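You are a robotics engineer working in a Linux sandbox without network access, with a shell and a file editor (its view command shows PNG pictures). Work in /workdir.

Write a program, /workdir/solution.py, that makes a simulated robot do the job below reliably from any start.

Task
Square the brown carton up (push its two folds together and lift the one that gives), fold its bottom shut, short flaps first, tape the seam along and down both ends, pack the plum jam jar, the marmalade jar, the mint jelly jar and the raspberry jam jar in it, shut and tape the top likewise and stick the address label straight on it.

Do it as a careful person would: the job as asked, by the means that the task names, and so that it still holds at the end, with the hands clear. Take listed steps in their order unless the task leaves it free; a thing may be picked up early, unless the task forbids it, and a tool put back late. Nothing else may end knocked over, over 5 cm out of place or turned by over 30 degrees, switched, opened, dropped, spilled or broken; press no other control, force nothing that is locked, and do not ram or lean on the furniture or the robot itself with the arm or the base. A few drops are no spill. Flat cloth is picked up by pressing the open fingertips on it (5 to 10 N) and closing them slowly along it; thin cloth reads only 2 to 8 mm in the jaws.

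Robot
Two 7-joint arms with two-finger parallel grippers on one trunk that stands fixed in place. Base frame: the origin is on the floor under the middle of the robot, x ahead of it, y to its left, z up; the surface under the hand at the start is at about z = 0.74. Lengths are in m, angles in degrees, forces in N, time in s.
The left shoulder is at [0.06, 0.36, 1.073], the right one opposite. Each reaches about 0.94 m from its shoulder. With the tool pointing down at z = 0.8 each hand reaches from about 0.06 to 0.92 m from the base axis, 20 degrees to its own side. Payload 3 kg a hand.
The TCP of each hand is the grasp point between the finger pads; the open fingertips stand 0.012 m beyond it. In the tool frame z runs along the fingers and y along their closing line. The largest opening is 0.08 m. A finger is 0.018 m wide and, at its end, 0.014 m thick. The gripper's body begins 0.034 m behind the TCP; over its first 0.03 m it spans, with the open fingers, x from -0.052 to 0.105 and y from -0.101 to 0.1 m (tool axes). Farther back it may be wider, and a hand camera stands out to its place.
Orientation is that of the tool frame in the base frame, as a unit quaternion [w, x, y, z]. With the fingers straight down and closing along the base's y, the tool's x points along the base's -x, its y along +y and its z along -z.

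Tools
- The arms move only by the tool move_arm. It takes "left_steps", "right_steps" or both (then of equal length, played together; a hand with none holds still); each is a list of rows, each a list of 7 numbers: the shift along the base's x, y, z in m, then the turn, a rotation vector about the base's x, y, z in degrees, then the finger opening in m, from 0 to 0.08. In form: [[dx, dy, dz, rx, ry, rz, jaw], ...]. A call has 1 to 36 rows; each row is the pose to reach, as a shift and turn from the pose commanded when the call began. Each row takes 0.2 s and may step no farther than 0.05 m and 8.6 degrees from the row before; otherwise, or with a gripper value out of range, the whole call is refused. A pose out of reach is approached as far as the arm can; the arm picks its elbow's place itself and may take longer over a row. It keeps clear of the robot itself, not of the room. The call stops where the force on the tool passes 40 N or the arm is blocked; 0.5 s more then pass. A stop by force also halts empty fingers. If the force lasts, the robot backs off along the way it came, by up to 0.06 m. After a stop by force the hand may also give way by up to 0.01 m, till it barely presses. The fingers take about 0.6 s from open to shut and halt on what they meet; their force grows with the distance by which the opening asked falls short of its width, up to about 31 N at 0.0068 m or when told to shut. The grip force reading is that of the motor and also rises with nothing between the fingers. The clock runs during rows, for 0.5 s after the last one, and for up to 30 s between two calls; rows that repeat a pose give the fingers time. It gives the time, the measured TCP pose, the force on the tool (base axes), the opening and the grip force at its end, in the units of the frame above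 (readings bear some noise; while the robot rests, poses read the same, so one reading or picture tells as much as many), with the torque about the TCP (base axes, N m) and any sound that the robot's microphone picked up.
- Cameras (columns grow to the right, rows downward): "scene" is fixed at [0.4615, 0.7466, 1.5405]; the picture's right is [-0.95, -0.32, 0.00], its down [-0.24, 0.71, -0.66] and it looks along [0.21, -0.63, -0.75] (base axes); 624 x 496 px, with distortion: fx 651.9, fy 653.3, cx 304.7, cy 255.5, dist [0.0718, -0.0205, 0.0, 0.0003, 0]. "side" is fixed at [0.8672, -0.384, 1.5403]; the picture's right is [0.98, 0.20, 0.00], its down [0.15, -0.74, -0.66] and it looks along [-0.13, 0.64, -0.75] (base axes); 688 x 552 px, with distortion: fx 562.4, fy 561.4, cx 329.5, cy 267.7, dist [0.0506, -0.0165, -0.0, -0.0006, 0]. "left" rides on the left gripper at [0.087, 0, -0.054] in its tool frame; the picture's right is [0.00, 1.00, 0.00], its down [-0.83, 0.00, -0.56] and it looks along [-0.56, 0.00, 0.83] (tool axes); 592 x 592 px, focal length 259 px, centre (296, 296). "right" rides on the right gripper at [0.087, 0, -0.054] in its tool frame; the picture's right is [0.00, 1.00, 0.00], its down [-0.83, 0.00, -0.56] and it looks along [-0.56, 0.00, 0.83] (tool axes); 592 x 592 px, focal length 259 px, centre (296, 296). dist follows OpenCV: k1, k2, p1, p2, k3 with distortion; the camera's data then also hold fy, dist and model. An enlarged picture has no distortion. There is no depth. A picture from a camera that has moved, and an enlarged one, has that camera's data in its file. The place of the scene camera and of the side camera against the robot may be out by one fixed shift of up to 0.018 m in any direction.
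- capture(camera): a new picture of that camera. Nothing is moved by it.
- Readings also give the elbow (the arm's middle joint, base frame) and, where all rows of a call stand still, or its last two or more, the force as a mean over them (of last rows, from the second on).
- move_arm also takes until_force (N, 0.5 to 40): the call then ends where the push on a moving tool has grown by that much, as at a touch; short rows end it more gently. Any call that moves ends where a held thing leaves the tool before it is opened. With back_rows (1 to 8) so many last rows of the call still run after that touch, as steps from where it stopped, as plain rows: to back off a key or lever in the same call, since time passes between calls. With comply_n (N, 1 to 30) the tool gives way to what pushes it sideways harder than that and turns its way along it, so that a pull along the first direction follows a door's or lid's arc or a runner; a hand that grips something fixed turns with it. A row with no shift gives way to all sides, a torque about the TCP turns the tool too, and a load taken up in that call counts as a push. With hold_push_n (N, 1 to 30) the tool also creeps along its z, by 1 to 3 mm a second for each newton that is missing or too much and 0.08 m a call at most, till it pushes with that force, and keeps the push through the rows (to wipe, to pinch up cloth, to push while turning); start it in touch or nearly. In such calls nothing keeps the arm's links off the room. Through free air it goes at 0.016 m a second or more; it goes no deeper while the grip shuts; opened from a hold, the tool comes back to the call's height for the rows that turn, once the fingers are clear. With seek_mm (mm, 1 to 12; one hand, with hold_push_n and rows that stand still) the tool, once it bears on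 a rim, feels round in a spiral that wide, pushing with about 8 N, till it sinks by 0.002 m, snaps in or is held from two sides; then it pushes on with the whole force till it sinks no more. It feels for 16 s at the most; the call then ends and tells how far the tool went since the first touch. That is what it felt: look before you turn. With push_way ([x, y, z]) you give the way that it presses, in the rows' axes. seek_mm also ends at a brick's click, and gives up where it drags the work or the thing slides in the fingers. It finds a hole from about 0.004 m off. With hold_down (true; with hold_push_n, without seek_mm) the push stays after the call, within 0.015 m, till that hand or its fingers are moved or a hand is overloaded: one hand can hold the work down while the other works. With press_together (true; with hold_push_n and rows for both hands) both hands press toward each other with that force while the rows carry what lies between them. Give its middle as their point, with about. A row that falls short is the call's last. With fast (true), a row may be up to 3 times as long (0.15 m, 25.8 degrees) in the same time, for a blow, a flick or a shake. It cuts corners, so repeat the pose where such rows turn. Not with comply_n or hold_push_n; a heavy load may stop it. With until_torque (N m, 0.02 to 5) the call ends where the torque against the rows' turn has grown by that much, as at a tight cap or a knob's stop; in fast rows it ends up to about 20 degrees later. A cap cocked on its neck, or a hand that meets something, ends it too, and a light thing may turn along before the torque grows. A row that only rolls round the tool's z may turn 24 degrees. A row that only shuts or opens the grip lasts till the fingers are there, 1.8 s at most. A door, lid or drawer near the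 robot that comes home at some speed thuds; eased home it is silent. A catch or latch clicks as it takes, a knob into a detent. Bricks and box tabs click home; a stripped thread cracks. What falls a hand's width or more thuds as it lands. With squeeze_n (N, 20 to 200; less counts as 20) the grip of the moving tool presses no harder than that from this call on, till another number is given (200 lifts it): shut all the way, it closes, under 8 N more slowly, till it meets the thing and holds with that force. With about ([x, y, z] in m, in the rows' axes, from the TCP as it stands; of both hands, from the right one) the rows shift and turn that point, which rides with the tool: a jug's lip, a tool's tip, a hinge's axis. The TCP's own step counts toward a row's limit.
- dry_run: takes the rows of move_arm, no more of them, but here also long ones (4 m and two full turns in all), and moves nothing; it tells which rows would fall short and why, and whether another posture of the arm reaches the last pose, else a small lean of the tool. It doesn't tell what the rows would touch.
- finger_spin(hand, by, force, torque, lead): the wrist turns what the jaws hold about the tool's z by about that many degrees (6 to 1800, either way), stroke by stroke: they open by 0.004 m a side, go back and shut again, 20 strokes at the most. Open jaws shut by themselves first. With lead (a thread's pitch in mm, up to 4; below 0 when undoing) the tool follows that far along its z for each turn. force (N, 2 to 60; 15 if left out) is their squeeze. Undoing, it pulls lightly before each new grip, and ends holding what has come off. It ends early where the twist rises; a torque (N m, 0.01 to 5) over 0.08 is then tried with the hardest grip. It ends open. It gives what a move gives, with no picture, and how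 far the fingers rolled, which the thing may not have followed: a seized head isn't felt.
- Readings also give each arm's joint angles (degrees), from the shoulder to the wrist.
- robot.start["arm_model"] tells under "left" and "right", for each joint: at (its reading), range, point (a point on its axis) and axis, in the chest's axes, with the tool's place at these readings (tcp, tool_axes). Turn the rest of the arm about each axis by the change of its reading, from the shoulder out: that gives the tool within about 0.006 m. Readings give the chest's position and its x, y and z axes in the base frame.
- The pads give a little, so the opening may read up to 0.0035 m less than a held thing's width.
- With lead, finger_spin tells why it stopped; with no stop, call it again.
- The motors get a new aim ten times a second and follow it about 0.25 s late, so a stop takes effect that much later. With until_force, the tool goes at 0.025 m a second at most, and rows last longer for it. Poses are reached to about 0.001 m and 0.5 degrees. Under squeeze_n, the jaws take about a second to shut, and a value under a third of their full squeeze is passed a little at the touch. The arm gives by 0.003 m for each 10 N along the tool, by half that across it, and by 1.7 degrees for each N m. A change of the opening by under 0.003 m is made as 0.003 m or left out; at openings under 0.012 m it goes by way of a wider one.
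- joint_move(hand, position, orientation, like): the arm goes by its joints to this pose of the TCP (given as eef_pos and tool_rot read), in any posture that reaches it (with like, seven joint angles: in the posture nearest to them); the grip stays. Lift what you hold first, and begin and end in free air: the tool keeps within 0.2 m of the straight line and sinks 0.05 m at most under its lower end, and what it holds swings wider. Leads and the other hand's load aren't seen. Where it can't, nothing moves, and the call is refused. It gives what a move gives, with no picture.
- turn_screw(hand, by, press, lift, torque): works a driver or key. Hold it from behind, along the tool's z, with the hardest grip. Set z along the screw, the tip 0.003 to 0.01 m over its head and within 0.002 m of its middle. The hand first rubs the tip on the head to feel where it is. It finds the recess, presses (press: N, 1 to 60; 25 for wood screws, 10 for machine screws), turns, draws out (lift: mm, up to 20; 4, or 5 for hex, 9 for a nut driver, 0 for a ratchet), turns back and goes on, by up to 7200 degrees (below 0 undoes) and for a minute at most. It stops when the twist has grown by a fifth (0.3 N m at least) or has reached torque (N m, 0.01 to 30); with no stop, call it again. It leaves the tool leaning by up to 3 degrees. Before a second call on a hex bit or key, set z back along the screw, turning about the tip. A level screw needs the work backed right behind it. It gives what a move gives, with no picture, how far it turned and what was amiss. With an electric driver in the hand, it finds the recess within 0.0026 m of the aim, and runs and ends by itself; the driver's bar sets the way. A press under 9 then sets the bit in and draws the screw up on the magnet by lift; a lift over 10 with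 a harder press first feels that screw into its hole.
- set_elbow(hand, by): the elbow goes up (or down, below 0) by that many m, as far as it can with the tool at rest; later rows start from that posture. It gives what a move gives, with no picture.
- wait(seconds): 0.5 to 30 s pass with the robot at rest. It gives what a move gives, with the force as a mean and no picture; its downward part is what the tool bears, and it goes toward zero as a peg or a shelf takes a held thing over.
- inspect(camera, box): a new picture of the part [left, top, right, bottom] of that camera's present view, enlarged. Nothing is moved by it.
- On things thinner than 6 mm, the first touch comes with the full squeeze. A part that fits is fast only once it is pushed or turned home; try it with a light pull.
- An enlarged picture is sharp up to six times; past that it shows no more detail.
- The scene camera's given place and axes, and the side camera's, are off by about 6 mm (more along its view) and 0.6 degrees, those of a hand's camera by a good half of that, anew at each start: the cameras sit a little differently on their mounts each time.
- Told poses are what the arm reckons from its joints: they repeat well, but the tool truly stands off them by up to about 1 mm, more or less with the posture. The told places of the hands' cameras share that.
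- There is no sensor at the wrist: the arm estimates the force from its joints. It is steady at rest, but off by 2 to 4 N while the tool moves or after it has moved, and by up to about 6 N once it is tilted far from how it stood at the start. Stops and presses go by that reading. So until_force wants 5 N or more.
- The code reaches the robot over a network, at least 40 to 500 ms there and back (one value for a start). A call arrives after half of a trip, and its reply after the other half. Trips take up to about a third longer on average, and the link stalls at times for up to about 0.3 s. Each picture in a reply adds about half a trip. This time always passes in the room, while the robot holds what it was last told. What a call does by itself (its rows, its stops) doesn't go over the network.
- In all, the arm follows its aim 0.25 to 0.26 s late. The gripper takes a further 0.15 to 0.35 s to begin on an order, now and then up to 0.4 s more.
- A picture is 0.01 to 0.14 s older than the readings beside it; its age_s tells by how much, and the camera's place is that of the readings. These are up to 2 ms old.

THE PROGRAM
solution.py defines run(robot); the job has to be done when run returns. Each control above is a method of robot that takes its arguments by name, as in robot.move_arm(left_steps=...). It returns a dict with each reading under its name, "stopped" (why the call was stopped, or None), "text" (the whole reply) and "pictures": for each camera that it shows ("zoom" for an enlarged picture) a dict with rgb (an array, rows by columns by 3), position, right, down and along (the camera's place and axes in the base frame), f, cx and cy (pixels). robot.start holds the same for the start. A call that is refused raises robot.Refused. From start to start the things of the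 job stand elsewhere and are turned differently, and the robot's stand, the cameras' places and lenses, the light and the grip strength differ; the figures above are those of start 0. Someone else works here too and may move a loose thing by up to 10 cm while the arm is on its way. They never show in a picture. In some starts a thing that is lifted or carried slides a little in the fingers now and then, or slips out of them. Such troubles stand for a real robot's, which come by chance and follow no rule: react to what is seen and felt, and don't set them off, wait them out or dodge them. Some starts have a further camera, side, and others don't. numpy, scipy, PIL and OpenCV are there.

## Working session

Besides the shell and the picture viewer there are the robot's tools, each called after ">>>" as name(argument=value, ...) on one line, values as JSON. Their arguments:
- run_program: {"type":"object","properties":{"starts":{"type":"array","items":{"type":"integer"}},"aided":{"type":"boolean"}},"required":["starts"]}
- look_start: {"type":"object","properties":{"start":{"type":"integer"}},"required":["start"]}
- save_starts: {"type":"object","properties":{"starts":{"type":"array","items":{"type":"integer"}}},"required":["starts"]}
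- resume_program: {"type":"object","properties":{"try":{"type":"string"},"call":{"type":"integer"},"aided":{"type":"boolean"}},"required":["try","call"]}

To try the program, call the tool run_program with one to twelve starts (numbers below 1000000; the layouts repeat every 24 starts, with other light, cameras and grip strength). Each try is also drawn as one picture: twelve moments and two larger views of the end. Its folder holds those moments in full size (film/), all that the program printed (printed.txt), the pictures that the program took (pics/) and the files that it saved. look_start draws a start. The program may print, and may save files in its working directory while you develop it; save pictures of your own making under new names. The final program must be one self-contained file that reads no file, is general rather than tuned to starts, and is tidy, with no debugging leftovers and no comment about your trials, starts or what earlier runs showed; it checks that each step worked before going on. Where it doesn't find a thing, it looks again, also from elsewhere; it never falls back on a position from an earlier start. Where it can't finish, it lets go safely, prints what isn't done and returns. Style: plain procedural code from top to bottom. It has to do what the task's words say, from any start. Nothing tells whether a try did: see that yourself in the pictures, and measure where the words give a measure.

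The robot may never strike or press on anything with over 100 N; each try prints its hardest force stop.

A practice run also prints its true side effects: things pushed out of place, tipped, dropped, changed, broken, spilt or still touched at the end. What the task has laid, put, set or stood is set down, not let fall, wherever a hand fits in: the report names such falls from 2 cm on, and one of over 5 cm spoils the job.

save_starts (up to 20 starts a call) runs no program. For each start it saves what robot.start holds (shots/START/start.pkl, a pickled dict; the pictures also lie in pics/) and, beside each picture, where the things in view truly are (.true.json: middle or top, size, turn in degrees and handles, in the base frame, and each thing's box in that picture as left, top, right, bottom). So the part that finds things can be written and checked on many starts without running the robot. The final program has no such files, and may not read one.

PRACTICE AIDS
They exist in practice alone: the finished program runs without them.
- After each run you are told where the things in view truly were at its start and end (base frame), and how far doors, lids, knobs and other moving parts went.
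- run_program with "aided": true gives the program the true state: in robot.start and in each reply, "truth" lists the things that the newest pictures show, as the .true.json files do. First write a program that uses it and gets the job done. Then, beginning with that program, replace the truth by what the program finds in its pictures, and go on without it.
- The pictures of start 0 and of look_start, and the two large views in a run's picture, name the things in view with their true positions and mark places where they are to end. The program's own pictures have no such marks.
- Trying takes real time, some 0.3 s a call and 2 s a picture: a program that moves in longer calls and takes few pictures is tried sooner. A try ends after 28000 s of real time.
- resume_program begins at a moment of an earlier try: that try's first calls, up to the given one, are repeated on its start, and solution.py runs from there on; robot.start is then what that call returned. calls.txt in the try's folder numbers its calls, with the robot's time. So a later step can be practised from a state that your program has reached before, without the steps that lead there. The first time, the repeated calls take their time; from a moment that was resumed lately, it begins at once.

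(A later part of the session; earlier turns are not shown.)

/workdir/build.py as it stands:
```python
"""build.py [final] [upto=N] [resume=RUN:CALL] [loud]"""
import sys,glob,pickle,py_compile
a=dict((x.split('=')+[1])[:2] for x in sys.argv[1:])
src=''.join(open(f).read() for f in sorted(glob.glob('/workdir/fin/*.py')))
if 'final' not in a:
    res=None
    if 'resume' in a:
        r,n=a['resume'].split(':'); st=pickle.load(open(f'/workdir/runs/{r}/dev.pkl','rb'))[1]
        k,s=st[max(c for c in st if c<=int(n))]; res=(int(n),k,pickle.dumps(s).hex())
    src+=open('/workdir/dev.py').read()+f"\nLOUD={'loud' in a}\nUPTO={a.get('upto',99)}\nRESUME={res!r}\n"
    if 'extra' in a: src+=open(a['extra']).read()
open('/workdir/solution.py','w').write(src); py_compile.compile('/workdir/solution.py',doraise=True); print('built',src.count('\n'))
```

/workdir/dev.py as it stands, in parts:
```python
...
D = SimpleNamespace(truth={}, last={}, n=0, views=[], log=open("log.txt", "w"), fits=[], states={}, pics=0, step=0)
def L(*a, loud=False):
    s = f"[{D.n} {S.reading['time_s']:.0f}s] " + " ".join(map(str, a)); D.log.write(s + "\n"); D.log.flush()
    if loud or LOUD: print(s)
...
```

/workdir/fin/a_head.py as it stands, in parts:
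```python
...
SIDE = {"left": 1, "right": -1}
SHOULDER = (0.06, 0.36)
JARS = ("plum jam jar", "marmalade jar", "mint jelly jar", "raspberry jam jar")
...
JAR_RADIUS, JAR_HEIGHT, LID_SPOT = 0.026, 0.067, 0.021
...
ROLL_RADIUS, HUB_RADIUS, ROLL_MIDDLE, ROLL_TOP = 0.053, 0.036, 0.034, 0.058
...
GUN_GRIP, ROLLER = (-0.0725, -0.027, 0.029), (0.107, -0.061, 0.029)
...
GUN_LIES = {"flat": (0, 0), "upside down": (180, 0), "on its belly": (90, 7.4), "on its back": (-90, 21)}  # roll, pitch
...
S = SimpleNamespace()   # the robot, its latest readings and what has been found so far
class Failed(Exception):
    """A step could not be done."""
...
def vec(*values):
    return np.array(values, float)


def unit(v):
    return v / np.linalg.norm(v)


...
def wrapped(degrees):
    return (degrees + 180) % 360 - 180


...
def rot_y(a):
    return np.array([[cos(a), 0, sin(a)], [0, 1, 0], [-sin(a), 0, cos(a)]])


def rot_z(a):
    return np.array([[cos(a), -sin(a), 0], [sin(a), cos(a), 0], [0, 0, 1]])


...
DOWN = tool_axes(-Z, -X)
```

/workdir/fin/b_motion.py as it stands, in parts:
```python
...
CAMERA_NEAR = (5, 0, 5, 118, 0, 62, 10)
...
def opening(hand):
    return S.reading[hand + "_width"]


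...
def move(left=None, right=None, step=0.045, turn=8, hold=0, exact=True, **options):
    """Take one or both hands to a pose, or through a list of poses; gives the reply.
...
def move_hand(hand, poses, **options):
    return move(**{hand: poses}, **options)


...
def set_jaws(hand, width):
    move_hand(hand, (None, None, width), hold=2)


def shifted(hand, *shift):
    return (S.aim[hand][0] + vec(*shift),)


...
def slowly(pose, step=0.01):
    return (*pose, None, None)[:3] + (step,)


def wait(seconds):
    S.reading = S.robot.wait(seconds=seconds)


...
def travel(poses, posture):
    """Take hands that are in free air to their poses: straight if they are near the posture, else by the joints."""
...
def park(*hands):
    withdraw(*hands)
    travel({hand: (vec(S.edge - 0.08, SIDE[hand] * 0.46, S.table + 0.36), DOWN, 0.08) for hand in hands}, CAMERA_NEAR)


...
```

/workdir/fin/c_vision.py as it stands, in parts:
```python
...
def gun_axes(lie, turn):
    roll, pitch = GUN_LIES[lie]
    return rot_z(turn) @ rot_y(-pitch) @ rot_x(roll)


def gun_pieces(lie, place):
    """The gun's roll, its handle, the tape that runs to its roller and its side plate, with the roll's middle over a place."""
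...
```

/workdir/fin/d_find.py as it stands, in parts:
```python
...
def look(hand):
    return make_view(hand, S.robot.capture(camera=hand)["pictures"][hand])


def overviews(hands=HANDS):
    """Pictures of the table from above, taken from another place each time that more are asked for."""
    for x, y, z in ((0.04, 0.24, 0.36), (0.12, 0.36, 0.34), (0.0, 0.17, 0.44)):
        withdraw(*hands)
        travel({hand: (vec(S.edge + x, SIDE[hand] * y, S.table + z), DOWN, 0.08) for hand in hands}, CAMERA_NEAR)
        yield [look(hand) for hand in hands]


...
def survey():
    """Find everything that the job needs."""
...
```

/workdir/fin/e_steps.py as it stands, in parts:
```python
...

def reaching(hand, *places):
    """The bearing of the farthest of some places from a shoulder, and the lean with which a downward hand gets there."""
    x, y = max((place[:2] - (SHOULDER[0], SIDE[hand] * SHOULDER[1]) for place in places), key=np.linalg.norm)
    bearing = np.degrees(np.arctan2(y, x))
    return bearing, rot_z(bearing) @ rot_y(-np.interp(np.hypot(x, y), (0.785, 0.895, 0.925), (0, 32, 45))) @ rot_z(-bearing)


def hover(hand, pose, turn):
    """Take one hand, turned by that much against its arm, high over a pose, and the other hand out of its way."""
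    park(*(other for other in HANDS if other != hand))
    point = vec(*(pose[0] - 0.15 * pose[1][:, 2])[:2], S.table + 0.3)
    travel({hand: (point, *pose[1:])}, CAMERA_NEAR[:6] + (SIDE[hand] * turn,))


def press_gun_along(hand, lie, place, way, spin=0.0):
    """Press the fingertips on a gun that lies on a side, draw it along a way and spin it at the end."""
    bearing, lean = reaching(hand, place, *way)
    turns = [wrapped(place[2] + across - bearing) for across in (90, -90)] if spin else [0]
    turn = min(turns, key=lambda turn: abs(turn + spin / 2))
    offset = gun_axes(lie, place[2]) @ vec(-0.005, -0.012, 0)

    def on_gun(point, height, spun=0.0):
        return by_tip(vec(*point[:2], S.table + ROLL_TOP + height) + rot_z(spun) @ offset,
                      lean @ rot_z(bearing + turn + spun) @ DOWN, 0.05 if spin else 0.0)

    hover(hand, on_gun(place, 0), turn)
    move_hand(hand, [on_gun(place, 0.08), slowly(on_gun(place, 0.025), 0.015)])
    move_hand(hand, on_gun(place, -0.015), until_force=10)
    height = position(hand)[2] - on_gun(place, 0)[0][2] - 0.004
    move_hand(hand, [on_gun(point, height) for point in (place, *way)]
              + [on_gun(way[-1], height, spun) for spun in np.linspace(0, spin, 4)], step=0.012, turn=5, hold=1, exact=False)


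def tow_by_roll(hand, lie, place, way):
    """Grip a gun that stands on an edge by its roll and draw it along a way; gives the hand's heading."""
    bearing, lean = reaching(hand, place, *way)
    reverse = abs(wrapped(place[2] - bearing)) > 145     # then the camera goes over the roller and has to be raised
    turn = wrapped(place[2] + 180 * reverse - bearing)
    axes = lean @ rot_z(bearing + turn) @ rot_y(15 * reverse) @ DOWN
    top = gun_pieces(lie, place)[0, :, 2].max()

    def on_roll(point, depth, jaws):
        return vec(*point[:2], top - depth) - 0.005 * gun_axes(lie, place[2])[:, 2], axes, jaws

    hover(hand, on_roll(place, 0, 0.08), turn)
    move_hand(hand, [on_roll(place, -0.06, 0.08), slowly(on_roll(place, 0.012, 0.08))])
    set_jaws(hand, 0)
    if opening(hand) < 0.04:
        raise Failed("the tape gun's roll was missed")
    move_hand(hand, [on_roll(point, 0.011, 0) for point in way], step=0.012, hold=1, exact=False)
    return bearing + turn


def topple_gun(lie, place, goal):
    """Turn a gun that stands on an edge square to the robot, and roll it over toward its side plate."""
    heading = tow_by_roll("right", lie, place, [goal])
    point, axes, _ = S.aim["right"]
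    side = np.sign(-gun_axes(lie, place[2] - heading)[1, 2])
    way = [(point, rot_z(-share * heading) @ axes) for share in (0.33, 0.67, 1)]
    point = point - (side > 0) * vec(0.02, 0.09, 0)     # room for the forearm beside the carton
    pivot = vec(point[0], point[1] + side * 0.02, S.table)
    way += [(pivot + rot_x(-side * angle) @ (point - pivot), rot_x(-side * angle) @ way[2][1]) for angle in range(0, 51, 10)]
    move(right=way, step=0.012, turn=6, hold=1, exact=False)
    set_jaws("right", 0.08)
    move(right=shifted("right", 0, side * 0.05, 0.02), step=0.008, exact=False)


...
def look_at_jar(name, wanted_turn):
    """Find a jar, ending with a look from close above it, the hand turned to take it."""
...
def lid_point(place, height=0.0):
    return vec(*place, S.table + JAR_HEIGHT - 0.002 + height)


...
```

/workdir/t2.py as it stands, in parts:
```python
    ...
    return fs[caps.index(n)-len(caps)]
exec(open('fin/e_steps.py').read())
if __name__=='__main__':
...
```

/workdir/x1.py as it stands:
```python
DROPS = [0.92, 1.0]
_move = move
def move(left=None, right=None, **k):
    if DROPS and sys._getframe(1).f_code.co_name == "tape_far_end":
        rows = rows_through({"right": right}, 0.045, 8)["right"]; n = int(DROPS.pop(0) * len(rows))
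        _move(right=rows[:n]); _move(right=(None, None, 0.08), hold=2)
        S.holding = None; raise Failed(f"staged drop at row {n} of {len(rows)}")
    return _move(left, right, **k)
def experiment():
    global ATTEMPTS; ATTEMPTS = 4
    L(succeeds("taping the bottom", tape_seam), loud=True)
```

```bash
cd /workdir; python3 - <<'E'
p='fin/e_steps.py'; s=open(p).read()
s=s.replace("(0.785, 0.895, 0.925), (0, 32, 45))","(0.785, 0.86, 0.895), (0, 24, 42))")
s=s.replace("""    top = gun_pieces(lie, place)[0, :, 2].max()

    def on_roll(point, depth, jaws):
        return vec(*point[:2], top - depth) - 0.005 * gun_axes(lie, place[2])[:, 2], axes, jaws
""","""    axle = gun_axes(lie, place[2])[:, 2]
    outward = unit(axle * (axes[:, 2] @ axle) - axes[:, 2])

    def on_roll(point, depth, jaws):
        return vec(*point[:2], S.table + ROLL_RADIUS) + (ROLL_RADIUS - depth) * outward - 0.005 * axle, axes, jaws
""")
s=s.replace("""slowly(on_roll(place, 0.012, 0.08))])""","""slowly(on_roll(place, 0.012, 0.08))], exact=False)""")
s=s.replace("""slowly(on_gun(place, 0.025), 0.015)])
    move_hand(hand, on_gun(place, -0.015), until_force=10)""","""slowly(on_gun(place, 0.025), 0.015)], exact=False)
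    move_hand(hand, on_gun(place, -0.015), until_force=10, exact=False)""")
open(p,'w').write(s)
E
python3 -c "
from vt import *
S.table=0
for l in GUN_LIES: p=gun_pieces(l,(0,0,0)); print(l,p[0,:,2].min(),p[0,:,2].max())"; python3 build.py resume=086_start10:126 extra=x1.py
```

```text
flat 0.010000000000000002 0.058
upside down 0.0 0.048000000000000015
on its belly 0.008585077946488773 0.11370222115909635
on its back 0.0 0.10541932090903697
built 1817
```

>>> resume_program(try="086_start10", call=126, aided=true)

```text
start 10: the program ran to its end; ended at 505 s after 83 calls; force stops 0; side effects: none; picture: runs/100_start10/film.png
truly, at the start (base frame, m): brown carton middle [0.659, 0.077, 0.742], turned -56.0 degrees; plum jam jar middle [0.609, 0.312, 0.773], turned -84.0 degrees; brown carton inside top [0.624, 0.054, 0.813], turned -56.0 degrees; marmalade jar middle [0.601, 0.403, 0.773], turned -83.0 degrees; mint jelly jar middle [0.688, 0.307, 0.773], turned -77.0 degrees; raspberry jam jar middle [0.713, 0.408, 0.773], turned -69.0 degrees; address label middle [0.824, 0.33, 0.815], turned -58.0 degrees; brown carton left bottom flap middle [0.576, 0.057, 0.748], turned to 0.0 degrees (shut 90.0, open 0.0); brown carton front bottom flap middle [0.59, 0.03, 0.742], turned to 0.0 degrees (shut 90.0, open 0.0); brown carton back bottom flap middle [0.669, -0.085, 0.751], turned to 0.0 degrees (shut 90.0, open 0.0); pressing block middle [0.28, 0.64, 0.758], turned 0.0 degrees; brown carton left wall middle [0.642, 0.102, 0.748], turned to 2.0 degrees (shut 90.0, open 0.0)
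truly, at the end (base frame, m): brown carton middle [0.651, 0.123, 0.859], turned 175.0 degrees; plum jam jar middle [0.609, 0.312, 0.773], turned -84.0 degrees; marmalade jar middle [0.601, 0.403, 0.773], turned -83.0 degrees; mint jelly jar middle [0.688, 0.307, 0.773], turned -77.0 degrees; raspberry jam jar middle [0.713, 0.408, 0.773], turned -69.0 degrees; address label middle [0.824, 0.33, 0.815], turned -58.0 degrees; red tape gun middle [1.055, -0.268, 0.789], turned 142.0 degrees; carton leaflet middle [1.103, 0.007, 0.873], turned -88.0 degrees; brown carton left wall middle [0.743, 0.043, 0.859], turned to 87.4 degrees (shut 90.0, open 0.0); brown carton left bottom flap middle [0.707, 0.047, 0.904], turned to 88.6 degrees (shut 90.0, open 0.0); brown carton back wall middle [0.632, -0.019, 0.859], turned to 92.6 degrees (shut 90.0, open 0.0); brown carton back bottom flap middle [0.634, 0.009, 0.929], turned to 52.9 degrees (shut 90.0, open 0.0); brown carton back top flap middle [0.632, -0.019, 0.775], turned to 0.9 degrees (shut 90.0, open 0.0); drying rod middle [0.8, -0.557, 0.756], turned -90.0 degrees; pressing block middle [0.28, 0.64, 0.758], turned 0.0 degrees; brown carton front bottom flap middle [0.648, 0.095, 0.929], turned to 52.9 degrees (shut 90.0, open 0.0)
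truly, parts that move: brown carton left bottom flap turns from 90 (shut) to 0 (open) degrees: 0 at the start, 0 to 90 on the way, 88.6 at the end; brown carton front bottom flap turns from 90 (shut) to 0 (open) degrees: 0 at the start, 0 to 90.3 on the way, 52.9 at the end; brown carton back bottom flap turns from 90 (shut) to 0 (open) degrees: 0 at the start, 0 to 90.3 on the way, 52.9 at the end; brown carton left wall turns from 90 (shut) to 0 (open) degrees: 2 at the start, 2 to 87.4 on the way, 87.4 at the end; brown carton back wall turns from 90 (shut) to 0 (open) degrees: 92.7 at the start, 92.6 to 92.8 on the way, 92.6 at the end; brown carton right bottom flap turns from 90 (shut) to 0 (open) degrees: 88.6 at the start, 88.6 to 90 on the way, 88.6 at the end; brown carton right wall turns from 90 (shut) to 0 (open) degrees: 87.3 at the start, 87.2 to 87.4 on the way, 87.4 at the end; brown carton front top flap turns from 90 (shut) to 0 (open) degrees: 0.1 at the start, 0.1 to 0.6 on the way, 0.6 at the end
Trouble while taping the bottom: staged drop at row 21 of 23.
[158 387s] FALLEN ('on its back', array([  0.954,  -0.216, 152.   ])) ([0.793, -0.08, 0.885], 146.0, 90)
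Trouble while taping the bottom: the tape gun's roll was missed.
[181 438s] FALLEN ('on its back', array([  1.032,  -0.25 , 148.   ])) ([1.065, -0.262, 0.789], 153.0, 90)
[185] tow_by_roll:1269 right hand out of reach: row 4 (row 4: the arm is stretched; short by 0.025 m and 0.0 degrees)
Trouble while taping the bottom: the tape gun's roll was missed.
[189] let_go:1658 right hand out of reach: row 4 (row 4: the arm is stretched; short by 0.024 m and 0.0 degrees)
[204 486s] FALLEN ('on its back', array([  1.028,  -0.248, 143.04 ])) ([1.055, -0.269, 0.789], 143.0, 90)
[208] tow_by_roll:1269 right hand out of reach: row 4 (row 4: the arm is stretched; short by 0.029 m and 0.0 degrees)
Trouble while taping the bottom: the tape gun's roll was missed.
[209 504s] False
[209 504s] END
```

```bash
cd /workdir; python3 - <<'E'
p='fin/e_steps.py'; s=open(p).read()
old=s[s.index("def reaching("):s.index("def hover(")]
new='''def from_shoulder(hand, place):
    return place[:2] - (SHOULDER[0], SIDE[hand] * SHOULDER[1])


def reaching(hand, *places):
    """The bearing of the farthest of some places from a shoulder, and the lean with which a downward hand gets there."""
    x, y = max((from_shoulder(hand, place) for place in places), key=np.linalg.norm)
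    bearing = np.degrees(np.arctan2(y, x))
    return bearing, rot_z(bearing) @ rot_y(-np.interp(np.hypot(x, y), (0.785, 0.86, 0.895), (0, 24, 42))) @ rot_z(-bearing)


'''
s=s.replace(old,new)
old=s[s.index("def tow_by_roll("):s.index("def topple_gun(")]
new='''def tow_gun(hand, lie, place, way):
    """Grip a gun that stands on an edge and draw it along a way; gives the hand's heading.

    It is held by the top of its roll, or by its roller if the roll is far off and the roller nearer.
    """
    frame = gun_axes(lie, place[2])
    middle = gun_pieces(lie, place)[0].mean(axis=0)
    to_roller = frame @ (vec(*ROLLER) - ROLL_MIDDLE * Z)
    far, near = (np.linalg.norm(from_shoulder(hand, point)) for point in (middle, middle + to_roller))
    offset = to_roller if far > max(0.83, near + 0.02) else (ROLL_RADIUS - 0.012) * Z - 0.005 * frame[:, 2]
    bearing, lean = reaching(hand, *(point[:2] + offset[:2] for point in (place, *way)))
    reverse = abs(wrapped(place[2] - bearing)) > 145     # then the camera goes over the roller and has to be raised
    turn = wrapped(place[2] + 180 * reverse - bearing)
    axes = lean @ rot_z(bearing + turn) @ rot_y(15 * reverse) @ DOWN

    def on_gun(point, height, jaws):
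        return vec(*point[:2], middle[2] + height) + offset, axes, jaws

    hover(hand, on_gun(place, 0, 0.08), turn)
    move_hand(hand, [on_gun(place, 0.07, 0.08), slowly(on_gun(place, 0, 0.08))], exact=False)
    set_jaws(hand, 0)
    if opening(hand) < 0.04:
        raise Failed("the fallen tape gun was missed")
    move_hand(hand, [on_gun(point, 0.001, 0) for point in way], step=0.012, hold=1, exact=False)
    return bearing + turn


'''
s=s.replace(old,new).replace("tow_by_roll","tow_gun")
open(p,'w').write(s)
E
python3 build.py resume=086_start10:126 extra=x1.py
```

```text
built 1827
```

>>> resume_program(try="086_start10", call=126, aided=true)

```text
start 10: the program ran to its end; ended at 891 s after 226 calls; force stops 0; side effects: none; picture: runs/101_start10/film.png
truly, at the start (base frame, m): brown carton middle [0.659, 0.077, 0.742], turned -56.0 degrees; plum jam jar middle [0.609, 0.312, 0.773], turned -84.0 degrees; brown carton inside top [0.624, 0.054, 0.813], turned -56.0 degrees; marmalade jar middle [0.601, 0.403, 0.773], turned -83.0 degrees; mint jelly jar middle [0.688, 0.307, 0.773], turned -77.0 degrees; raspberry jam jar middle [0.713, 0.408, 0.773], turned -69.0 degrees; address label middle [0.824, 0.33, 0.815], turned -58.0 degrees; brown carton left bottom flap middle [0.576, 0.057, 0.748], turned to 0.0 degrees (shut 90.0, open 0.0); brown carton front bottom flap middle [0.59, 0.03, 0.742], turned to 0.0 degrees (shut 90.0, open 0.0); brown carton back bottom flap middle [0.669, -0.085, 0.751], turned to 0.0 degrees (shut 90.0, open 0.0); pressing block middle [0.28, 0.64, 0.758], turned 0.0 degrees; brown carton left wall middle [0.642, 0.102, 0.748], turned to 2.0 degrees (shut 90.0, open 0.0)
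truly, at the end (base frame, m): brown carton middle [0.659, 0.113, 0.859], turned 176.0 degrees; plum jam jar middle [0.609, 0.312, 0.773], turned -84.0 degrees; brown carton inside top [0.653, 0.041, 0.901], turned 176.0 degrees; marmalade jar middle [0.601, 0.403, 0.773], turned -83.0 degrees; mint jelly jar middle [0.688, 0.307, 0.773], turned -77.0 degrees; raspberry jam jar middle [0.713, 0.408, 0.773], turned -69.0 degrees; address label middle [0.824, 0.33, 0.815], turned -58.0 degrees; red tape gun middle [0.784, -0.316, 0.769], turned -12.0 degrees; drying rod middle [0.8, -0.557, 0.756], turned -90.0 degrees; brown carton back wall middle [0.641, -0.03, 0.859], turned to 92.8 degrees (shut 90.0, open 0.0); drying rod middle [0.8, -0.599, 0.756], turned -90.0 degrees; brown carton back bottom flap middle [0.644, 0.006, 0.907], turned to 90.3 degrees (shut 90.0, open 0.0); rod rest middle [0.8, -0.62, 0.746], turned -90.0 degrees; drying rod middle [0.8, -0.641, 0.756], turned -90.0 degrees; brown carton left wall middle [0.752, 0.034, 0.859], turned to 87.2 degrees (shut 90.0, open 0.0); brown carton left bottom flap middle [0.716, 0.038, 0.903], turned to 90.0 degrees (shut 90.0, open 0.0)
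truly, parts that move: brown carton left bottom flap turns from 90 (shut) to 0 (open) degrees: 0 at the start, 0 to 90 on the way, 90 at the end; brown carton front bottom flap turns from 90 (shut) to 0 (open) degrees: 0 at the start, 0 to 90.4 on the way, 90.3 at the end; brown carton back bottom flap turns from 90 (shut) to 0 (open) degrees: 0 at the start, 0 to 90.3 on the way, 90.3 at the end; brown carton left wall turns from 90 (shut) to 0 (open) degrees: 2 at the start, 2 to 87.5 on the way, 87.2 at the end; brown carton back wall turns from 90 (shut) to 0 (open) degrees: 92.7 at the start, 92.5 to 92.8 on the way, 92.8 at the end; brown carton right bottom flap turns from 90 (shut) to 0 (open) degrees: 88.6 at the start, 88.6 to 90 on the way, 90 at the end; brown carton right wall turns from 90 (shut) to 0 (open) degrees: 87.3 at the start, 87.2 to 87.5 on the way, 87.2 at the end; brown carton front top flap turns from 90 (shut) to 0 (open) degrees: 0.1 at the start, -0.1 to 1.3 on the way, 0.3 at the end
[136] tape_far_end:1112 stopped in row 12 (right hand): the held thing left the tool; the commanded pose is now the measured one
Trouble while taping the bottom: stopped in row 12 (right hand): the held thing left the tool; the commanded pose is now the measured one.
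[156 379s] FALLEN ('flat', array([  0.724,  -0.212, -56.   ])) ([0.695, -0.187, 0.769], -56.0, 0)
[171 417s] FALLEN ('flat', array([  0.748,  -0.31 , -14.   ])) ([0.714, -0.31, 0.769], -11.0, 0)
Trouble while taping the bottom: staged drop at row 23 of 23.
[202 489s] FALLEN ('upside down', array([ 0.944, -0.094, 91.04 ])) ([0.809, 0.01, 0.89], 110.0, 97)
[222 533s] FALLEN ('upside down', array([ 0.944, -0.092, 91.04 ])) ([0.809, 0.01, 0.89], 110.0, 97)
[227] press_gun_along:1254 right hand out of reach: row 1 (row 1: the arm is stretched; short by 0.01 m and 0.0 degrees)
[239 579s] FALLEN ('upside down', array([ 0.744, -0.302, 94.96 ])) ([0.738, -0.338, 0.767], 94.0, 174)
[254 620s] FALLEN ('upside down', array([   0.756,   -0.308, -138.08 ])) ([0.791, -0.288, 0.767], -140.0, 176)
[270 660s] FALLEN ('upside down', array([  0.748,  -0.292, -76.   ])) ([0.749, -0.257, 0.767], -77.0, 176)
[287 710s] FALLEN ('flat', array([  0.752,  -0.304, 104.   ])) ([0.771, -0.336, 0.769], 104.0, 0)
[303 756s] FALLEN ('flat', array([ 0.746, -0.288, 14.08 ])) ([0.714, -0.308, 0.769], 16.0, 0)
[352 891s] True
[352 891s] END
```

```bash
cd /workdir; sed -i 's/^DROPS = .*/DROPS = [0.92, 0.96]/' x1.py; sed -i 's/        S.holding = None; raise/        S.holding = None; raise/; s/^def experiment():/_grip = grip_gun\ndef grip_gun():\n    if not DROPS: raise SystemExit\n    _grip()\ndef experiment():/' x1.py; sed -i 's/    L(succeeds("taping the bottom", tape_seam), loud=True)/    try: L(succeeds("taping the bottom", tape_seam), loud=True)\n    except SystemExit: pass/' x1.py; python3 build.py resume=086_start10:126 extra=x1.py
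```

```text
built 1832
```

>>> resume_program(try="086_start10", call=126, aided=true)

```text
start 10: the program ran to its end; ended at 497 s after 83 calls; force stops 0; side effects: none; picture: runs/102_start10/film.png
truly, at the start (base frame, m): brown carton middle [0.659, 0.077, 0.742], turned -56.0 degrees; plum jam jar middle [0.609, 0.312, 0.773], turned -84.0 degrees; brown carton inside top [0.624, 0.054, 0.813], turned -56.0 degrees; marmalade jar middle [0.601, 0.403, 0.773], turned -83.0 degrees; mint jelly jar middle [0.688, 0.307, 0.773], turned -77.0 degrees; raspberry jam jar middle [0.713, 0.408, 0.773], turned -69.0 degrees; address label middle [0.824, 0.33, 0.815], turned -58.0 degrees; brown carton left bottom flap middle [0.576, 0.057, 0.748], turned to 0.0 degrees (shut 90.0, open 0.0); brown carton front bottom flap middle [0.59, 0.03, 0.742], turned to 0.0 degrees (shut 90.0, open 0.0); brown carton back bottom flap middle [0.669, -0.085, 0.751], turned to 0.0 degrees (shut 90.0, open 0.0); pressing block middle [0.28, 0.64, 0.758], turned 0.0 degrees; brown carton left wall middle [0.642, 0.102, 0.748], turned to 2.0 degrees (shut 90.0, open 0.0)
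truly, at the end (base frame, m): brown carton middle [0.651, 0.123, 0.859], turned 175.0 degrees; plum jam jar middle [0.609, 0.312, 0.773], turned -84.0 degrees; marmalade jar middle [0.601, 0.403, 0.773], turned -83.0 degrees; mint jelly jar middle [0.688, 0.307, 0.773], turned -77.0 degrees; raspberry jam jar middle [0.713, 0.408, 0.773], turned -69.0 degrees; address label middle [0.824, 0.33, 0.815], turned -58.0 degrees; red tape gun middle [0.995, -0.231, 0.789], turned 120.0 degrees; carton leaflet middle [1.1, 0.003, 0.873], turned -89.0 degrees; brown carton left wall middle [0.743, 0.043, 0.859], turned to 87.4 degrees (shut 90.0, open 0.0); brown carton left bottom flap middle [0.707, 0.047, 0.904], turned to 88.6 degrees (shut 90.0, open 0.0); brown carton back wall middle [0.631, -0.019, 0.859], turned to 92.6 degrees (shut 90.0, open 0.0); brown carton back bottom flap middle [0.634, 0.009, 0.929], turned to 52.9 degrees (shut 90.0, open 0.0); brown carton back top flap middle [0.631, -0.019, 0.775], turned to 1.0 degrees (shut 90.0, open 0.0); pressing block middle [0.28, 0.64, 0.758], turned 0.0 degrees; drying rod middle [0.8, -0.557, 0.756], turned -90.0 degrees; brown carton front bottom flap middle [0.648, 0.095, 0.929], turned to 52.9 degrees (shut 90.0, open 0.0)
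truly, parts that move: brown carton left bottom flap turns from 90 (shut) to 0 (open) degrees: 0 at the start, 0 to 90 on the way, 88.6 at the end; brown carton front bottom flap turns from 90 (shut) to 0 (open) degrees: 0 at the start, 0 to 90.3 on the way, 52.9 at the end; brown carton back bottom flap turns from 90 (shut) to 0 (open) degrees: 0 at the start, 0 to 90.3 on the way, 52.9 at the end; brown carton left wall turns from 90 (shut) to 0 (open) degrees: 2 at the start, 2 to 87.4 on the way, 87.4 at the end; brown carton back wall turns from 90 (shut) to 0 (open) degrees: 92.7 at the start, 92.6 to 92.8 on the way, 92.6 at the end; brown carton right bottom flap turns from 90 (shut) to 0 (open) degrees: 88.6 at the start, 88.6 to 90 on the way, 88.6 at the end; brown carton right wall turns from 90 (shut) to 0 (open) degrees: 87.3 at the start, 87.2 to 87.4 on the way, 87.4 at the end; brown carton front top flap turns from 90 (shut) to 0 (open) degrees: 0.1 at the start, -0.3 to 0.6 on the way, 0.6 at the end
Trouble while taping the bottom: staged drop at row 21 of 23.
[158 384s] FALLEN ('on its back', array([  0.98,  -0.2 , 118.  ])) ([0.795, -0.077, 0.885], 144.0, 90)
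[162] tow_gun:1279 right hand out of reach: row 4 (row 4: the arm is stretched; short by 0.029 m and 0.0 degrees)
Trouble while taping the bottom: the fallen tape gun was missed.
[166] let_go:1668 right hand out of reach: row 3 (row 3: the arm is stretched; short by 0.044 m and 0.0 degrees)
[181 432s] FALLEN ('on its back', array([  0.98,  -0.2 , 118.  ])) ([0.995, -0.231, 0.789], 120.0, 90)
[185] tow_gun:1279 right hand out of reach: row 4 (row 4: the arm is stretched; short by 0.028 m and 0.0 degrees)
Trouble while taping the bottom: the fallen tape gun was missed.
[189] let_go:1668 right hand out of reach: row 3 (row 3: the arm is stretched; short by 0.045 m and 0.0 degrees)
[204 478s] FALLEN ('on its back', array([  0.98,  -0.2 , 118.96])) ([0.995, -0.231, 0.789], 120.0, 90)
[208] tow_gun:1279 right hand out of reach: row 4 (row 4: the arm is stretched; short by 0.029 m and 0.0 degrees)
Trouble while taping the bottom: the fallen tape gun was missed.
[209 497s] False
[209 497s] END
```

```bash
cd /workdir; cp x1.py x_gun.py; cat > x1.py <<'E'
def experiment():
    survey(); park("right"); rng = np.random.default_rng(int(S.places[JARS[0]][0] * 1e5))
    for name in JARS:
        look_at_jar(name, 0); lid = lid_point(S.places[name])
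        move([(lid + 0.03 * Z,), slowly((lid,), 0.015)], step=0.03); set_jaws("left", 0)
        move((lid + 0.1 * Z,)); a = rng.uniform(-60, 60)
        move((lid + 0.1 * Z, rot_z(a) @ rot_y(-50) @ rot_z(-a) @ S.aim["left"][1])); move((lid + vec(-0.01, 0, 0.03),), step=0.01)
        set_jaws("left", 0.08); move(shifted("left", 0, 0, 0.12)); wait(3)
    D.shots = []
    for views in overviews(["left"]): D.shots.append((D.n, dict(D.truth)))
    for name in JARS:
        c = D.truth[name]["centre"]; L(name, D.truth[name], loud=True)
        if c[2] > 0.7:
            travel({"left": (vec(*c[:2], S.table + JAR_HEIGHT + 0.1), DOWN, 0.07)}, CAMERA_NEAR); look("left"); D.shots.append((D.n, dict(D.truth)))
    pickle.dump(D.shots, open("shots.pkl", "wb"))
E
python3 build.py extra=x1.py
```

```text
built 1831
```

>>> run_program(starts=[3,12], aided=true)

```text
start 3: the program crashed; ended at 66 s after 38 calls; force stops 0; side effects: jp mint is still touched; picture: runs/103_start3/film.png
truly, at the start (base frame, m): brown carton middle [0.682, 0.103, 0.742], turned -74.0 degrees; plum jam jar middle [0.618, 0.312, 0.773], turned -108.0 degrees; brown carton inside top [0.642, 0.092, 0.813], turned -74.0 degrees; marmalade jar middle [0.609, 0.399, 0.773], turned -85.0 degrees; mint jelly jar middle [0.709, 0.314, 0.773], turned -79.0 degrees; raspberry jam jar middle [0.691, 0.453, 0.773], turned -53.0 degrees; address label middle [0.822, 0.39, 0.815], turned -77.0 degrees; brown carton left bottom flap middle [0.597, 0.11, 0.748], turned to 0.0 degrees (shut 90.0, open 0.0); brown carton front bottom flap middle [0.602, 0.08, 0.742], turned to 0.0 degrees (shut 90.0, open 0.0); pressing block middle [0.28, 0.64, 0.758], turned 0.0 degrees; brown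 carton back bottom flap middle [0.64, -0.054, 0.751], turned to 0.0 degrees (shut 90.0, open 0.0); brown carton right bottom flap middle [0.652, -0.082, 0.744], turned to -0.0 degrees (shut 90.0, open 0.0); pressing block middle [0.195, 0.65, 0.758], turned 0.0 degrees; brown carton left wall middle [0.674, 0.132, 0.748], turned to 2.0 degrees (shut 90.0, open 0.0)
truly, at the end (base frame, m): brown carton middle [0.682, 0.103, 0.742], turned -74.0 degrees; plum jam jar middle [0.606, 0.293, 0.773], turned -114.0 degrees; brown carton inside top [0.642, 0.092, 0.813], turned -74.0 degrees; marmalade jar middle [0.588, 0.393, 0.766], turned -139.0 degrees; mint jelly jar middle [0.725, 0.308, 0.837], turned -88.0 degrees; raspberry jam jar middle [0.691, 0.453, 0.773], turned -53.0 degrees; address label middle [0.822, 0.39, 0.815], turned -77.0 degrees; label feeder middle [0.854, 0.397, 0.777], turned -77.0 degrees; brown carton left top flap middle [0.751, 0.154, 0.748], turned to 0.0 degrees (shut 90.0, open 0.0); brown carton left wall middle [0.674, 0.132, 0.748], turned to 2.0 degrees (shut 90.0, open 0.0); brown carton front top flap middle [0.763, 0.126, 0.742], turned to 0.0 degrees (shut 90.0, open 0.0); brown carton left bottom flap middle [0.597, 0.11, 0.748], turned to 0.0 degrees (shut 90.0, open 0.0); brown carton front bottom flap middle [0.602, 0.08, 0.742], turned to 0.0 degrees (shut 90.0, open 0.0); brown carton back top flap middle [0.801, -0.009, 0.751], turned to 0.0 degrees (shut 90.0, open 0.0); brown carton back wall middle [0.72, -0.032, 0.751], turned to 178.0 degrees (shut 90.0, open 0.0); brown carton back bottom flap middle [0.64, -0.054, 0.751], turned to 0.0 degrees (shut 90.0, open 0.0)
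truly, parts that move: brown carton left bottom flap turns from 90 (shut) to 0 (open) degrees: 0 at the start, 0 to 0 on the way, 0 at the end; brown carton front bottom flap turns from 90 (shut) to 0 (open) degrees: 0 at the start, 0 to 0 on the way, 0 at the end; brown carton back bottom flap turns from 90 (shut) to 0 (open) degrees: 0 at the start, 0 to 0 on the way, 0 at the end; brown carton right bottom flap turns from 90 (shut) to 0 (open) degrees: -0 at the start, -0 to -0 on the way, -0 at the end; brown carton left wall turns from 90 (shut) to 0 (open) degrees: 2 at the start, 2 to 2 on the way, 2 at the end; brown carton left top flap turns from 90 (shut) to 0 (open) degrees: 0 at the start, 0 to 0 on the way, 0 at the end; brown carton front top flap turns from 90 (shut) to 0 (open) degrees: 0 at the start, 0 to 0 on the way, 0 at the end; brown carton right wall turns from 90 (shut) to 0 (open) degrees: 2 at the start, 2 to 2 on the way, 2 at the end
[38] experiment:1823 left hand out of reach: row 6 (row 6: joint 6 at its end (1 is at the shoulder); short by 0.004 m and 0.0 degrees)
[38 66s] END
Traceback (most recent call last):
  File "solution.py", line 1805, in run
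    try: experiment() if "experiment" in globals() else work(steps)
         ~~~~~~~~~~^^
  File "solution.py", line 1823, in experiment
    move((lid + 0.1 * Z, rot_z(a) @ rot_y(-50) @ rot_z(-a) @ S.aim["left"][1])); move((lid + vec(-0.01, 0, 0.03),), step=0.01)
                                                                                 ~~~~^^^^^^^^^^^^^^^^^^^^^^^^^^^^^^^^^^^^^^^^^
  File "solution.py", line 172, in move
    raise Failed(f"the {hand} hand cannot reach its pose")
<run_path>.Failed: the left hand cannot reach its pose

start 12: the program crashed; ended at 23 s after 18 calls; force stops 0; side effects: jp plum is still touched; picture: runs/103_start12/film.png
truly, at the start (base frame, m): brown carton middle [0.692, 0.126, 0.742], turned -83.0 degrees; plum jam jar middle [0.614, 0.334, 0.773], turned -90.0 degrees; brown carton inside top [0.65, 0.121, 0.813], turned -83.0 degrees; marmalade jar middle [0.614, 0.409, 0.773], turned -84.0 degrees; mint jelly jar middle [0.692, 0.286, 0.773], turned -104.0 degrees; raspberry jam jar middle [0.73, 0.366, 0.773], turned -75.0 degrees; address label middle [0.865, 0.36, 0.815], turned -103.0 degrees; brown carton back wall middle [0.709, -0.013, 0.751], turned to 178.0 degrees (shut 90.0, open 0.0); brown carton back bottom flap middle [0.626, -0.023, 0.751], turned to 0.0 degrees (shut 90.0, open 0.0); brown carton right wall middle [0.713, -0.043, 0.744], turned to 2.0 degrees (shut 90.0, open 0.0); brown carton right bottom flap middle [0.633, -0.053, 0.744], turned to -0.0 degrees (shut 90.0, open 0.0); brown carton back top flap middle [0.792, -0.003, 0.751], turned to 0.0 degrees (shut 90.0, open 0.0); brown carton right top flap middle [0.792, -0.033, 0.744], turned to -0.0 degrees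 (shut 90.0, open 0.0); pressing block middle [0.28, 0.64, 0.758], turned 0.0 degrees; brown carton front bottom flap middle [0.609, 0.116, 0.742], turned to 0.0 degrees (shut 90.0, open 0.0); brown carton left wall middle [0.688, 0.156, 0.748], turned to 2.0 degrees (shut 90.0, open 0.0)
truly, at the end (base frame, m): brown carton middle [0.692, 0.126, 0.742], turned -83.0 degrees; plum jam jar middle [0.635, 0.325, 0.872], turned -98.0 degrees; brown carton inside top [0.65, 0.121, 0.813], turned -83.0 degrees; marmalade jar middle [0.614, 0.409, 0.773], turned -84.0 degrees; mint jelly jar middle [0.692, 0.286, 0.773], turned -104.0 degrees; raspberry jam jar middle [0.73, 0.366, 0.773], turned -75.0 degrees; address label middle [0.865, 0.36, 0.815], turned -103.0 degrees; brown carton left bottom flap middle [0.609, 0.146, 0.748], turned to 0.0 degrees (shut 90.0, open 0.0); brown carton left wall middle [0.688, 0.156, 0.748], turned to 2.0 degrees (shut 90.0, open 0.0); brown carton front bottom flap middle [0.609, 0.116, 0.742], turned to 0.0 degrees (shut 90.0, open 0.0); brown carton left top flap middle [0.768, 0.166, 0.748], turned to 0.0 degrees (shut 90.0, open 0.0); brown carton front top flap middle [0.775, 0.136, 0.742], turned to 0.0 degrees (shut 90.0, open 0.0); label feeder middle [0.898, 0.353, 0.777], turned -103.0 degrees; brown carton back bottom flap middle [0.626, -0.023, 0.751], turned to 0.0 degrees (shut 90.0, open 0.0); brown carton back wall middle [0.709, -0.013, 0.751], turned to 178.0 degrees (shut 90.0, open 0.0); brown carton back top flap middle [0.792, -0.003, 0.751], turned to 0.0 degrees (shut 90.0, open 0.0)
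truly, parts that move: brown carton back wall turns from 90 (shut) to 0 (open) degrees: 178 at the start, 178 to 178 on the way, 178 at the end; brown carton back bottom flap turns from 90 (shut) to 0 (open) degrees: 0 at the start, 0 to 0 on the way, 0 at the end; brown carton right wall turns from 90 (shut) to 0 (open) degrees: 2 at the start, 2 to 2 on the way, 2 at the end; brown carton right bottom flap turns from 90 (shut) to 0 (open) degrees: -0 at the start, -0 to -0 on the way, -0 at the end; brown carton back top flap turns from 90 (shut) to 0 (open) degrees: 0 at the start, 0 to 0 on the way, 0 at the end; brown carton right top flap turns from 90 (shut) to 0 (open) degrees: -0 at the start, -0 to -0 on the way, -0 at the end; brown carton front bottom flap turns from 90 (shut) to 0 (open) degrees: 0 at the start, 0 to 0 on the way, 0 at the end; brown carton left wall turns from 90 (shut) to 0 (open) degrees: 2 at the start, 2 to 2 on the way, 2 at the end
[18] experiment:1823 left hand out of reach: row 2 (row 2: joint 6 at its end (1 is at the shoulder); short by 0.006 m and 0.0 degrees)
[18 23s] END
Traceback (most recent call last):
  File "solution.py", line 1805, in run
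    try: experiment() if "experiment" in globals() else work(steps)
         ~~~~~~~~~~^^
  File "solution.py", line 1823, in experiment
    move((lid + 0.1 * Z, rot_z(a) @ rot_y(-50) @ rot_z(-a) @ S.aim["left"][1])); move((lid + vec(-0.01, 0, 0.03),), step=0.01)
                                                                                 ~~~~^^^^^^^^^^^^^^^^^^^^^^^^^^^^^^^^^^^^^^^^^
  File "solution.py", line 172, in move
    raise Failed(f"the {hand} hand cannot reach its pose")
<run_path>.Failed: the left hand cannot reach its pose
```

```bash
cd /workdir; sed -i 's/rot_y(-50)/rot_y(52)/; s/uniform(-60, 60)/uniform(-80, 80)/; s/lid + vec(-0.01, 0, 0.03),), step=0.01)/lid + vec(0.02 * cos(a), 0.02 * sin(a), 0.045),), step=0.01, exact=False)/; s/@ S.aim\["left"\]\[1\]));/@ S.aim["left"][1]), exact=False);/; s/move(shifted("left", 0, 0, 0.12))/move(shifted("left", 0, 0, 0.12), exact=False)/' x1.py; python3 build.py extra=x1.py
```

```text
built 1831
```

>>> run_program(starts=[3,12], aided=true)

```text
start 3: the program ran to its end; ended at 115 s after 76 calls; force stops 0; side effects: none; picture: runs/104_start3/film.png
truly, at the start (base frame, m): brown carton middle [0.682, 0.103, 0.742], turned -74.0 degrees; plum jam jar middle [0.618, 0.312, 0.773], turned -108.0 degrees; brown carton inside top [0.642, 0.092, 0.813], turned -74.0 degrees; marmalade jar middle [0.609, 0.399, 0.773], turned -85.0 degrees; mint jelly jar middle [0.709, 0.314, 0.773], turned -79.0 degrees; raspberry jam jar middle [0.691, 0.453, 0.773], turned -53.0 degrees; address label middle [0.822, 0.39, 0.815], turned -77.0 degrees; brown carton left bottom flap middle [0.597, 0.11, 0.748], turned to 0.0 degrees (shut 90.0, open 0.0); brown carton front bottom flap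 middle [0.602, 0.08, 0.742], turned to 0.0 degrees (shut 90.0, open 0.0); pressing block middle [0.28, 0.64, 0.758], turned 0.0 degrees; brown carton back bottom flap middle [0.64, -0.054, 0.751], turned to 0.0 degrees (shut 90.0, open 0.0); brown carton right bottom flap middle [0.652, -0.082, 0.744], turned to -0.0 degrees (shut 90.0, open 0.0); pressing block middle [0.195, 0.65, 0.758], turned 0.0 degrees; brown carton left wall middle [0.674, 0.132, 0.748], turned to 2.0 degrees (shut 90.0, open 0.0)
truly, at the end (base frame, m): plum jam jar middle [0.59, 0.312, 0.773], turned -102.0 degrees; brown carton inside top [0.642, 0.092, 0.813], turned -74.0 degrees; marmalade jar middle [0.627, 0.387, 0.766], turned -131.0 degrees; mint jelly jar middle [0.726, 0.37, 0.765], turned -15.0 degrees; raspberry jam jar middle [0.702, 0.524, 0.773], turned -52.0 degrees; address label middle [0.822, 0.39, 0.815], turned -77.0 degrees; label feeder middle [0.854, 0.397, 0.777], turned -77.0 degrees; brown carton left top flap middle [0.751, 0.154, 0.748], turned to 0.0 degrees (shut 90.0, open 0.0); brown carton left wall middle [0.674, 0.132, 0.748], turned to 2.0 degrees (shut 90.0, open 0.0); brown carton front top flap middle [0.763, 0.126, 0.742], turned to 0.0 degrees (shut 90.0, open 0.0)
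truly, parts that move: brown carton left bottom flap turns from 90 (shut) to 0 (open) degrees: 0 at the start, 0 to 0 on the way, 0 at the end; brown carton front bottom flap turns from 90 (shut) to 0 (open) degrees: 0 at the start, 0 to 0 on the way, 0 at the end; brown carton back bottom flap turns from 90 (shut) to 0 (open) degrees: 0 at the start, 0 to 0 on the way, 0 at the end; brown carton right bottom flap turns from 90 (shut) to 0 (open) degrees: -0 at the start, -0 to -0 on the way, -0 at the end; brown carton left wall turns from 90 (shut) to 0 (open) degrees: 2 at the start, 2 to 2 on the way, 2 at the end; brown carton left top flap turns from 90 (shut) to 0 (open) degrees: 0 at the start, 0 to 0 on the way, 0 at the end; brown carton front top flap turns from 90 (shut) to 0 (open) degrees: 0 at the start, 0 to 0 on the way, 0 at the end; brown carton right wall turns from 90 (shut) to 0 (open) degrees: 2 at the start, 2 to 2 on the way, 2 at the end
[37] experiment:1823 left hand out of reach: row 7 (row 7: the arm is stretched; short by 0.0 m and 7.0 degrees)
[38] experiment:1823 left hand out of reach: row 2 (row 2: the arm is stretched; short by 0.011 m and 0.0 degrees)
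[40] experiment:1824 left hand out of reach: row 2 (row 2: the arm is stretched; short by 0.041 m and 0.0 degrees)
[55] experiment:1823 left hand out of reach: row 4 (row 4: the arm is stretched; short by 0.001 m and 4.0 degrees)
[56] experiment:1823 left hand out of reach: row 2 (row 2: the arm is stretched; short by 0.011 m and 0.0 degrees)
[58] experiment:1824 left hand out of reach: row 1 (row 1: the arm is stretched; short by 0.011 m and 0.0 degrees)
[60] overviews:533 left hand out of reach: row 1 (row 1: the arm is stretched; short by 0.024 m and 0.0 degrees)
[68 108s] plum jam jar {'name': 'plum jam jar', 'centre': [0.59, 0.312, 0.773], 'size': [0.052, 0.052, 0.067], 'yaw': -102.0, 'tilt': 0, 'foot_top_z': [0.74, 0.807]}
[70 110s] marmalade jar {'name': 'marmalade jar', 'centre': [0.627, 0.387, 0.766], 'size': [0.052, 0.052, 0.067], 'yaw': -131.0, 'tilt': 91, 'foot_top_z': [0.729, 0.802]}
[72 112s] mint jelly jar {'name': 'mint jelly jar', 'centre': [0.726, 0.37, 0.765], 'size': [0.052, 0.052, 0.067], 'yaw': -15.0, 'tilt': 91, 'foot_top_z': [0.734, 0.797]}
[74 113s] raspberry jam jar {'name': 'raspberry jam jar', 'centre': [0.702, 0.524, 0.773], 'size': [0.052, 0.052, 0.067], 'yaw': -52.0, 'tilt': 0, 'foot_top_z': [0.74, 0.807]}
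[76 115s] END

start 12: the program ran to its end; ended at 112 s after 74 calls; force stops 0; side effects: none; picture: runs/104_start12/film.png
truly, at the start (base frame, m): brown carton middle [0.692, 0.126, 0.742], turned -83.0 degrees; plum jam jar middle [0.614, 0.334, 0.773], turned -90.0 degrees; brown carton inside top [0.65, 0.121, 0.813], turned -83.0 degrees; marmalade jar middle [0.614, 0.409, 0.773], turned -84.0 degrees; mint jelly jar middle [0.692, 0.286, 0.773], turned -104.0 degrees; raspberry jam jar middle [0.73, 0.366, 0.773], turned -75.0 degrees; address label middle [0.865, 0.36, 0.815], turned -103.0 degrees; brown carton back wall middle [0.709, -0.013, 0.751], turned to 178.0 degrees (shut 90.0, open 0.0); brown carton back bottom flap middle [0.626, -0.023, 0.751], turned to 0.0 degrees (shut 90.0, open 0.0); brown carton right wall middle [0.713, -0.043, 0.744], turned to 2.0 degrees (shut 90.0, open 0.0); brown carton right bottom flap middle [0.633, -0.053, 0.744], turned to -0.0 degrees (shut 90.0, open 0.0); brown carton back top flap middle [0.792, -0.003, 0.751], turned to 0.0 degrees (shut 90.0, open 0.0); brown carton right top flap middle [0.792, -0.033, 0.744], turned to -0.0 degrees (shut 90.0, open 0.0); pressing block middle [0.28, 0.64, 0.758], turned 0.0 degrees; brown carton front bottom flap middle [0.609, 0.116, 0.742], turned to 0.0 degrees (shut 90.0, open 0.0); brown carton left wall middle [0.688, 0.156, 0.748], turned to 2.0 degrees (shut 90.0, open 0.0)
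truly, at the end (base frame, m): brown carton middle [0.692, 0.125, 0.742], turned -83.0 degrees; plum jam jar middle [0.605, 0.3, 0.773], turned -99.0 degrees; brown carton inside top [0.651, 0.119, 0.813], turned -83.0 degrees; marmalade jar middle [0.622, 0.386, 0.766], turned -132.0 degrees; mint jelly jar middle [0.679, 0.25, 0.773], turned -115.0 degrees; raspberry jam jar middle [0.742, 0.352, 0.766], turned -142.0 degrees; address label middle [0.865, 0.36, 0.815], turned -103.0 degrees; label feeder middle [0.898, 0.353, 0.777], turned -103.0 degrees; brown carton left top flap middle [0.768, 0.164, 0.748], turned to 0.0 degrees (shut 90.0, open 0.0); brown carton left wall middle [0.689, 0.154, 0.748], turned to 2.0 degrees (shut 90.0, open 0.0); brown carton front top flap middle [0.776, 0.135, 0.742], turned to 0.0 degrees (shut 90.0, open 0.0); brown carton left bottom flap middle [0.61, 0.145, 0.748], turned to 0.0 degrees (shut 90.0, open 0.0); brown carton front bottom flap middle [0.609, 0.115, 0.742], turned to 0.0 degrees (shut 90.0, open 0.0); brown carton back top flap middle [0.792, -0.004, 0.751], turned to 0.0 degrees (shut 90.0, open 0.0); brown carton back wall middle [0.709, -0.014, 0.751], turned to 178.0 degrees (shut 90.0, open 0.0); brown carton right top flap middle [0.792, -0.035, 0.744], turned to -0.0 degrees (shut 90.0, open 0.0)
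truly, parts that move: brown carton back wall turns from 90 (shut) to 0 (open) degrees: 178 at the start, 178 to 178 on the way, 178 at the end; brown carton back bottom flap turns from 90 (shut) to 0 (open) degrees: 0 at the start, 0 to 0 on the way, 0 at the end; brown carton right wall turns from 90 (shut) to 0 (open) degrees: 2 at the start, 2 to 2 on the way, 2 at the end; brown carton right bottom flap turns from 90 (shut) to 0 (open) degrees: -0 at the start, -0 to -0 on the way, -0 at the end; brown carton back top flap turns from 90 (shut) to 0 (open) degrees: 0 at the start, 0 to 0 on the way, 0 at the end; brown carton right top flap turns from 90 (shut) to 0 (open) degrees: -0 at the start, -0 to -0 on the way, -0 at the end; brown carton front bottom flap turns from 90 (shut) to 0 (open) degrees: 0 at the start, 0 to 0 on the way, 0 at the end; brown carton left wall turns from 90 (shut) to 0 (open) degrees: 2 at the start, 2 to 2 on the way, 2 at the end
[57] overviews:533 left hand out of reach: row 1 (row 1: the arm is stretched; short by 0.012 m and 0.0 degrees)
[66 104s] plum jam jar {'name': 'plum jam jar', 'centre': [0.605, 0.3, 0.773], 'size': [0.052, 0.052, 0.067], 'yaw': -99.0, 'tilt': 0, 'foot_top_z': [0.74, 0.807]}
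[68 107s] marmalade jar {'name': 'marmalade jar', 'centre': [0.622, 0.386, 0.766], 'size': [0.052, 0.052, 0.067], 'yaw': -132.0, 'tilt': 90, 'foot_top_z': [0.731, 0.801]}
[70 108s] mint jelly jar {'name': 'mint jelly jar', 'centre': [0.679, 0.25, 0.773], 'size': [0.052, 0.052, 0.067], 'yaw': -115.0, 'tilt': 0, 'foot_top_z': [0.74, 0.807]}
[72 110s] raspberry jam jar {'name': 'raspberry jam jar', 'centre': [0.742, 0.352, 0.766], 'size': [0.052, 0.052, 0.067], 'yaw': -142.0, 'tilt': 90, 'foot_top_z': [0.731, 0.801]}
[74 112s] END
```

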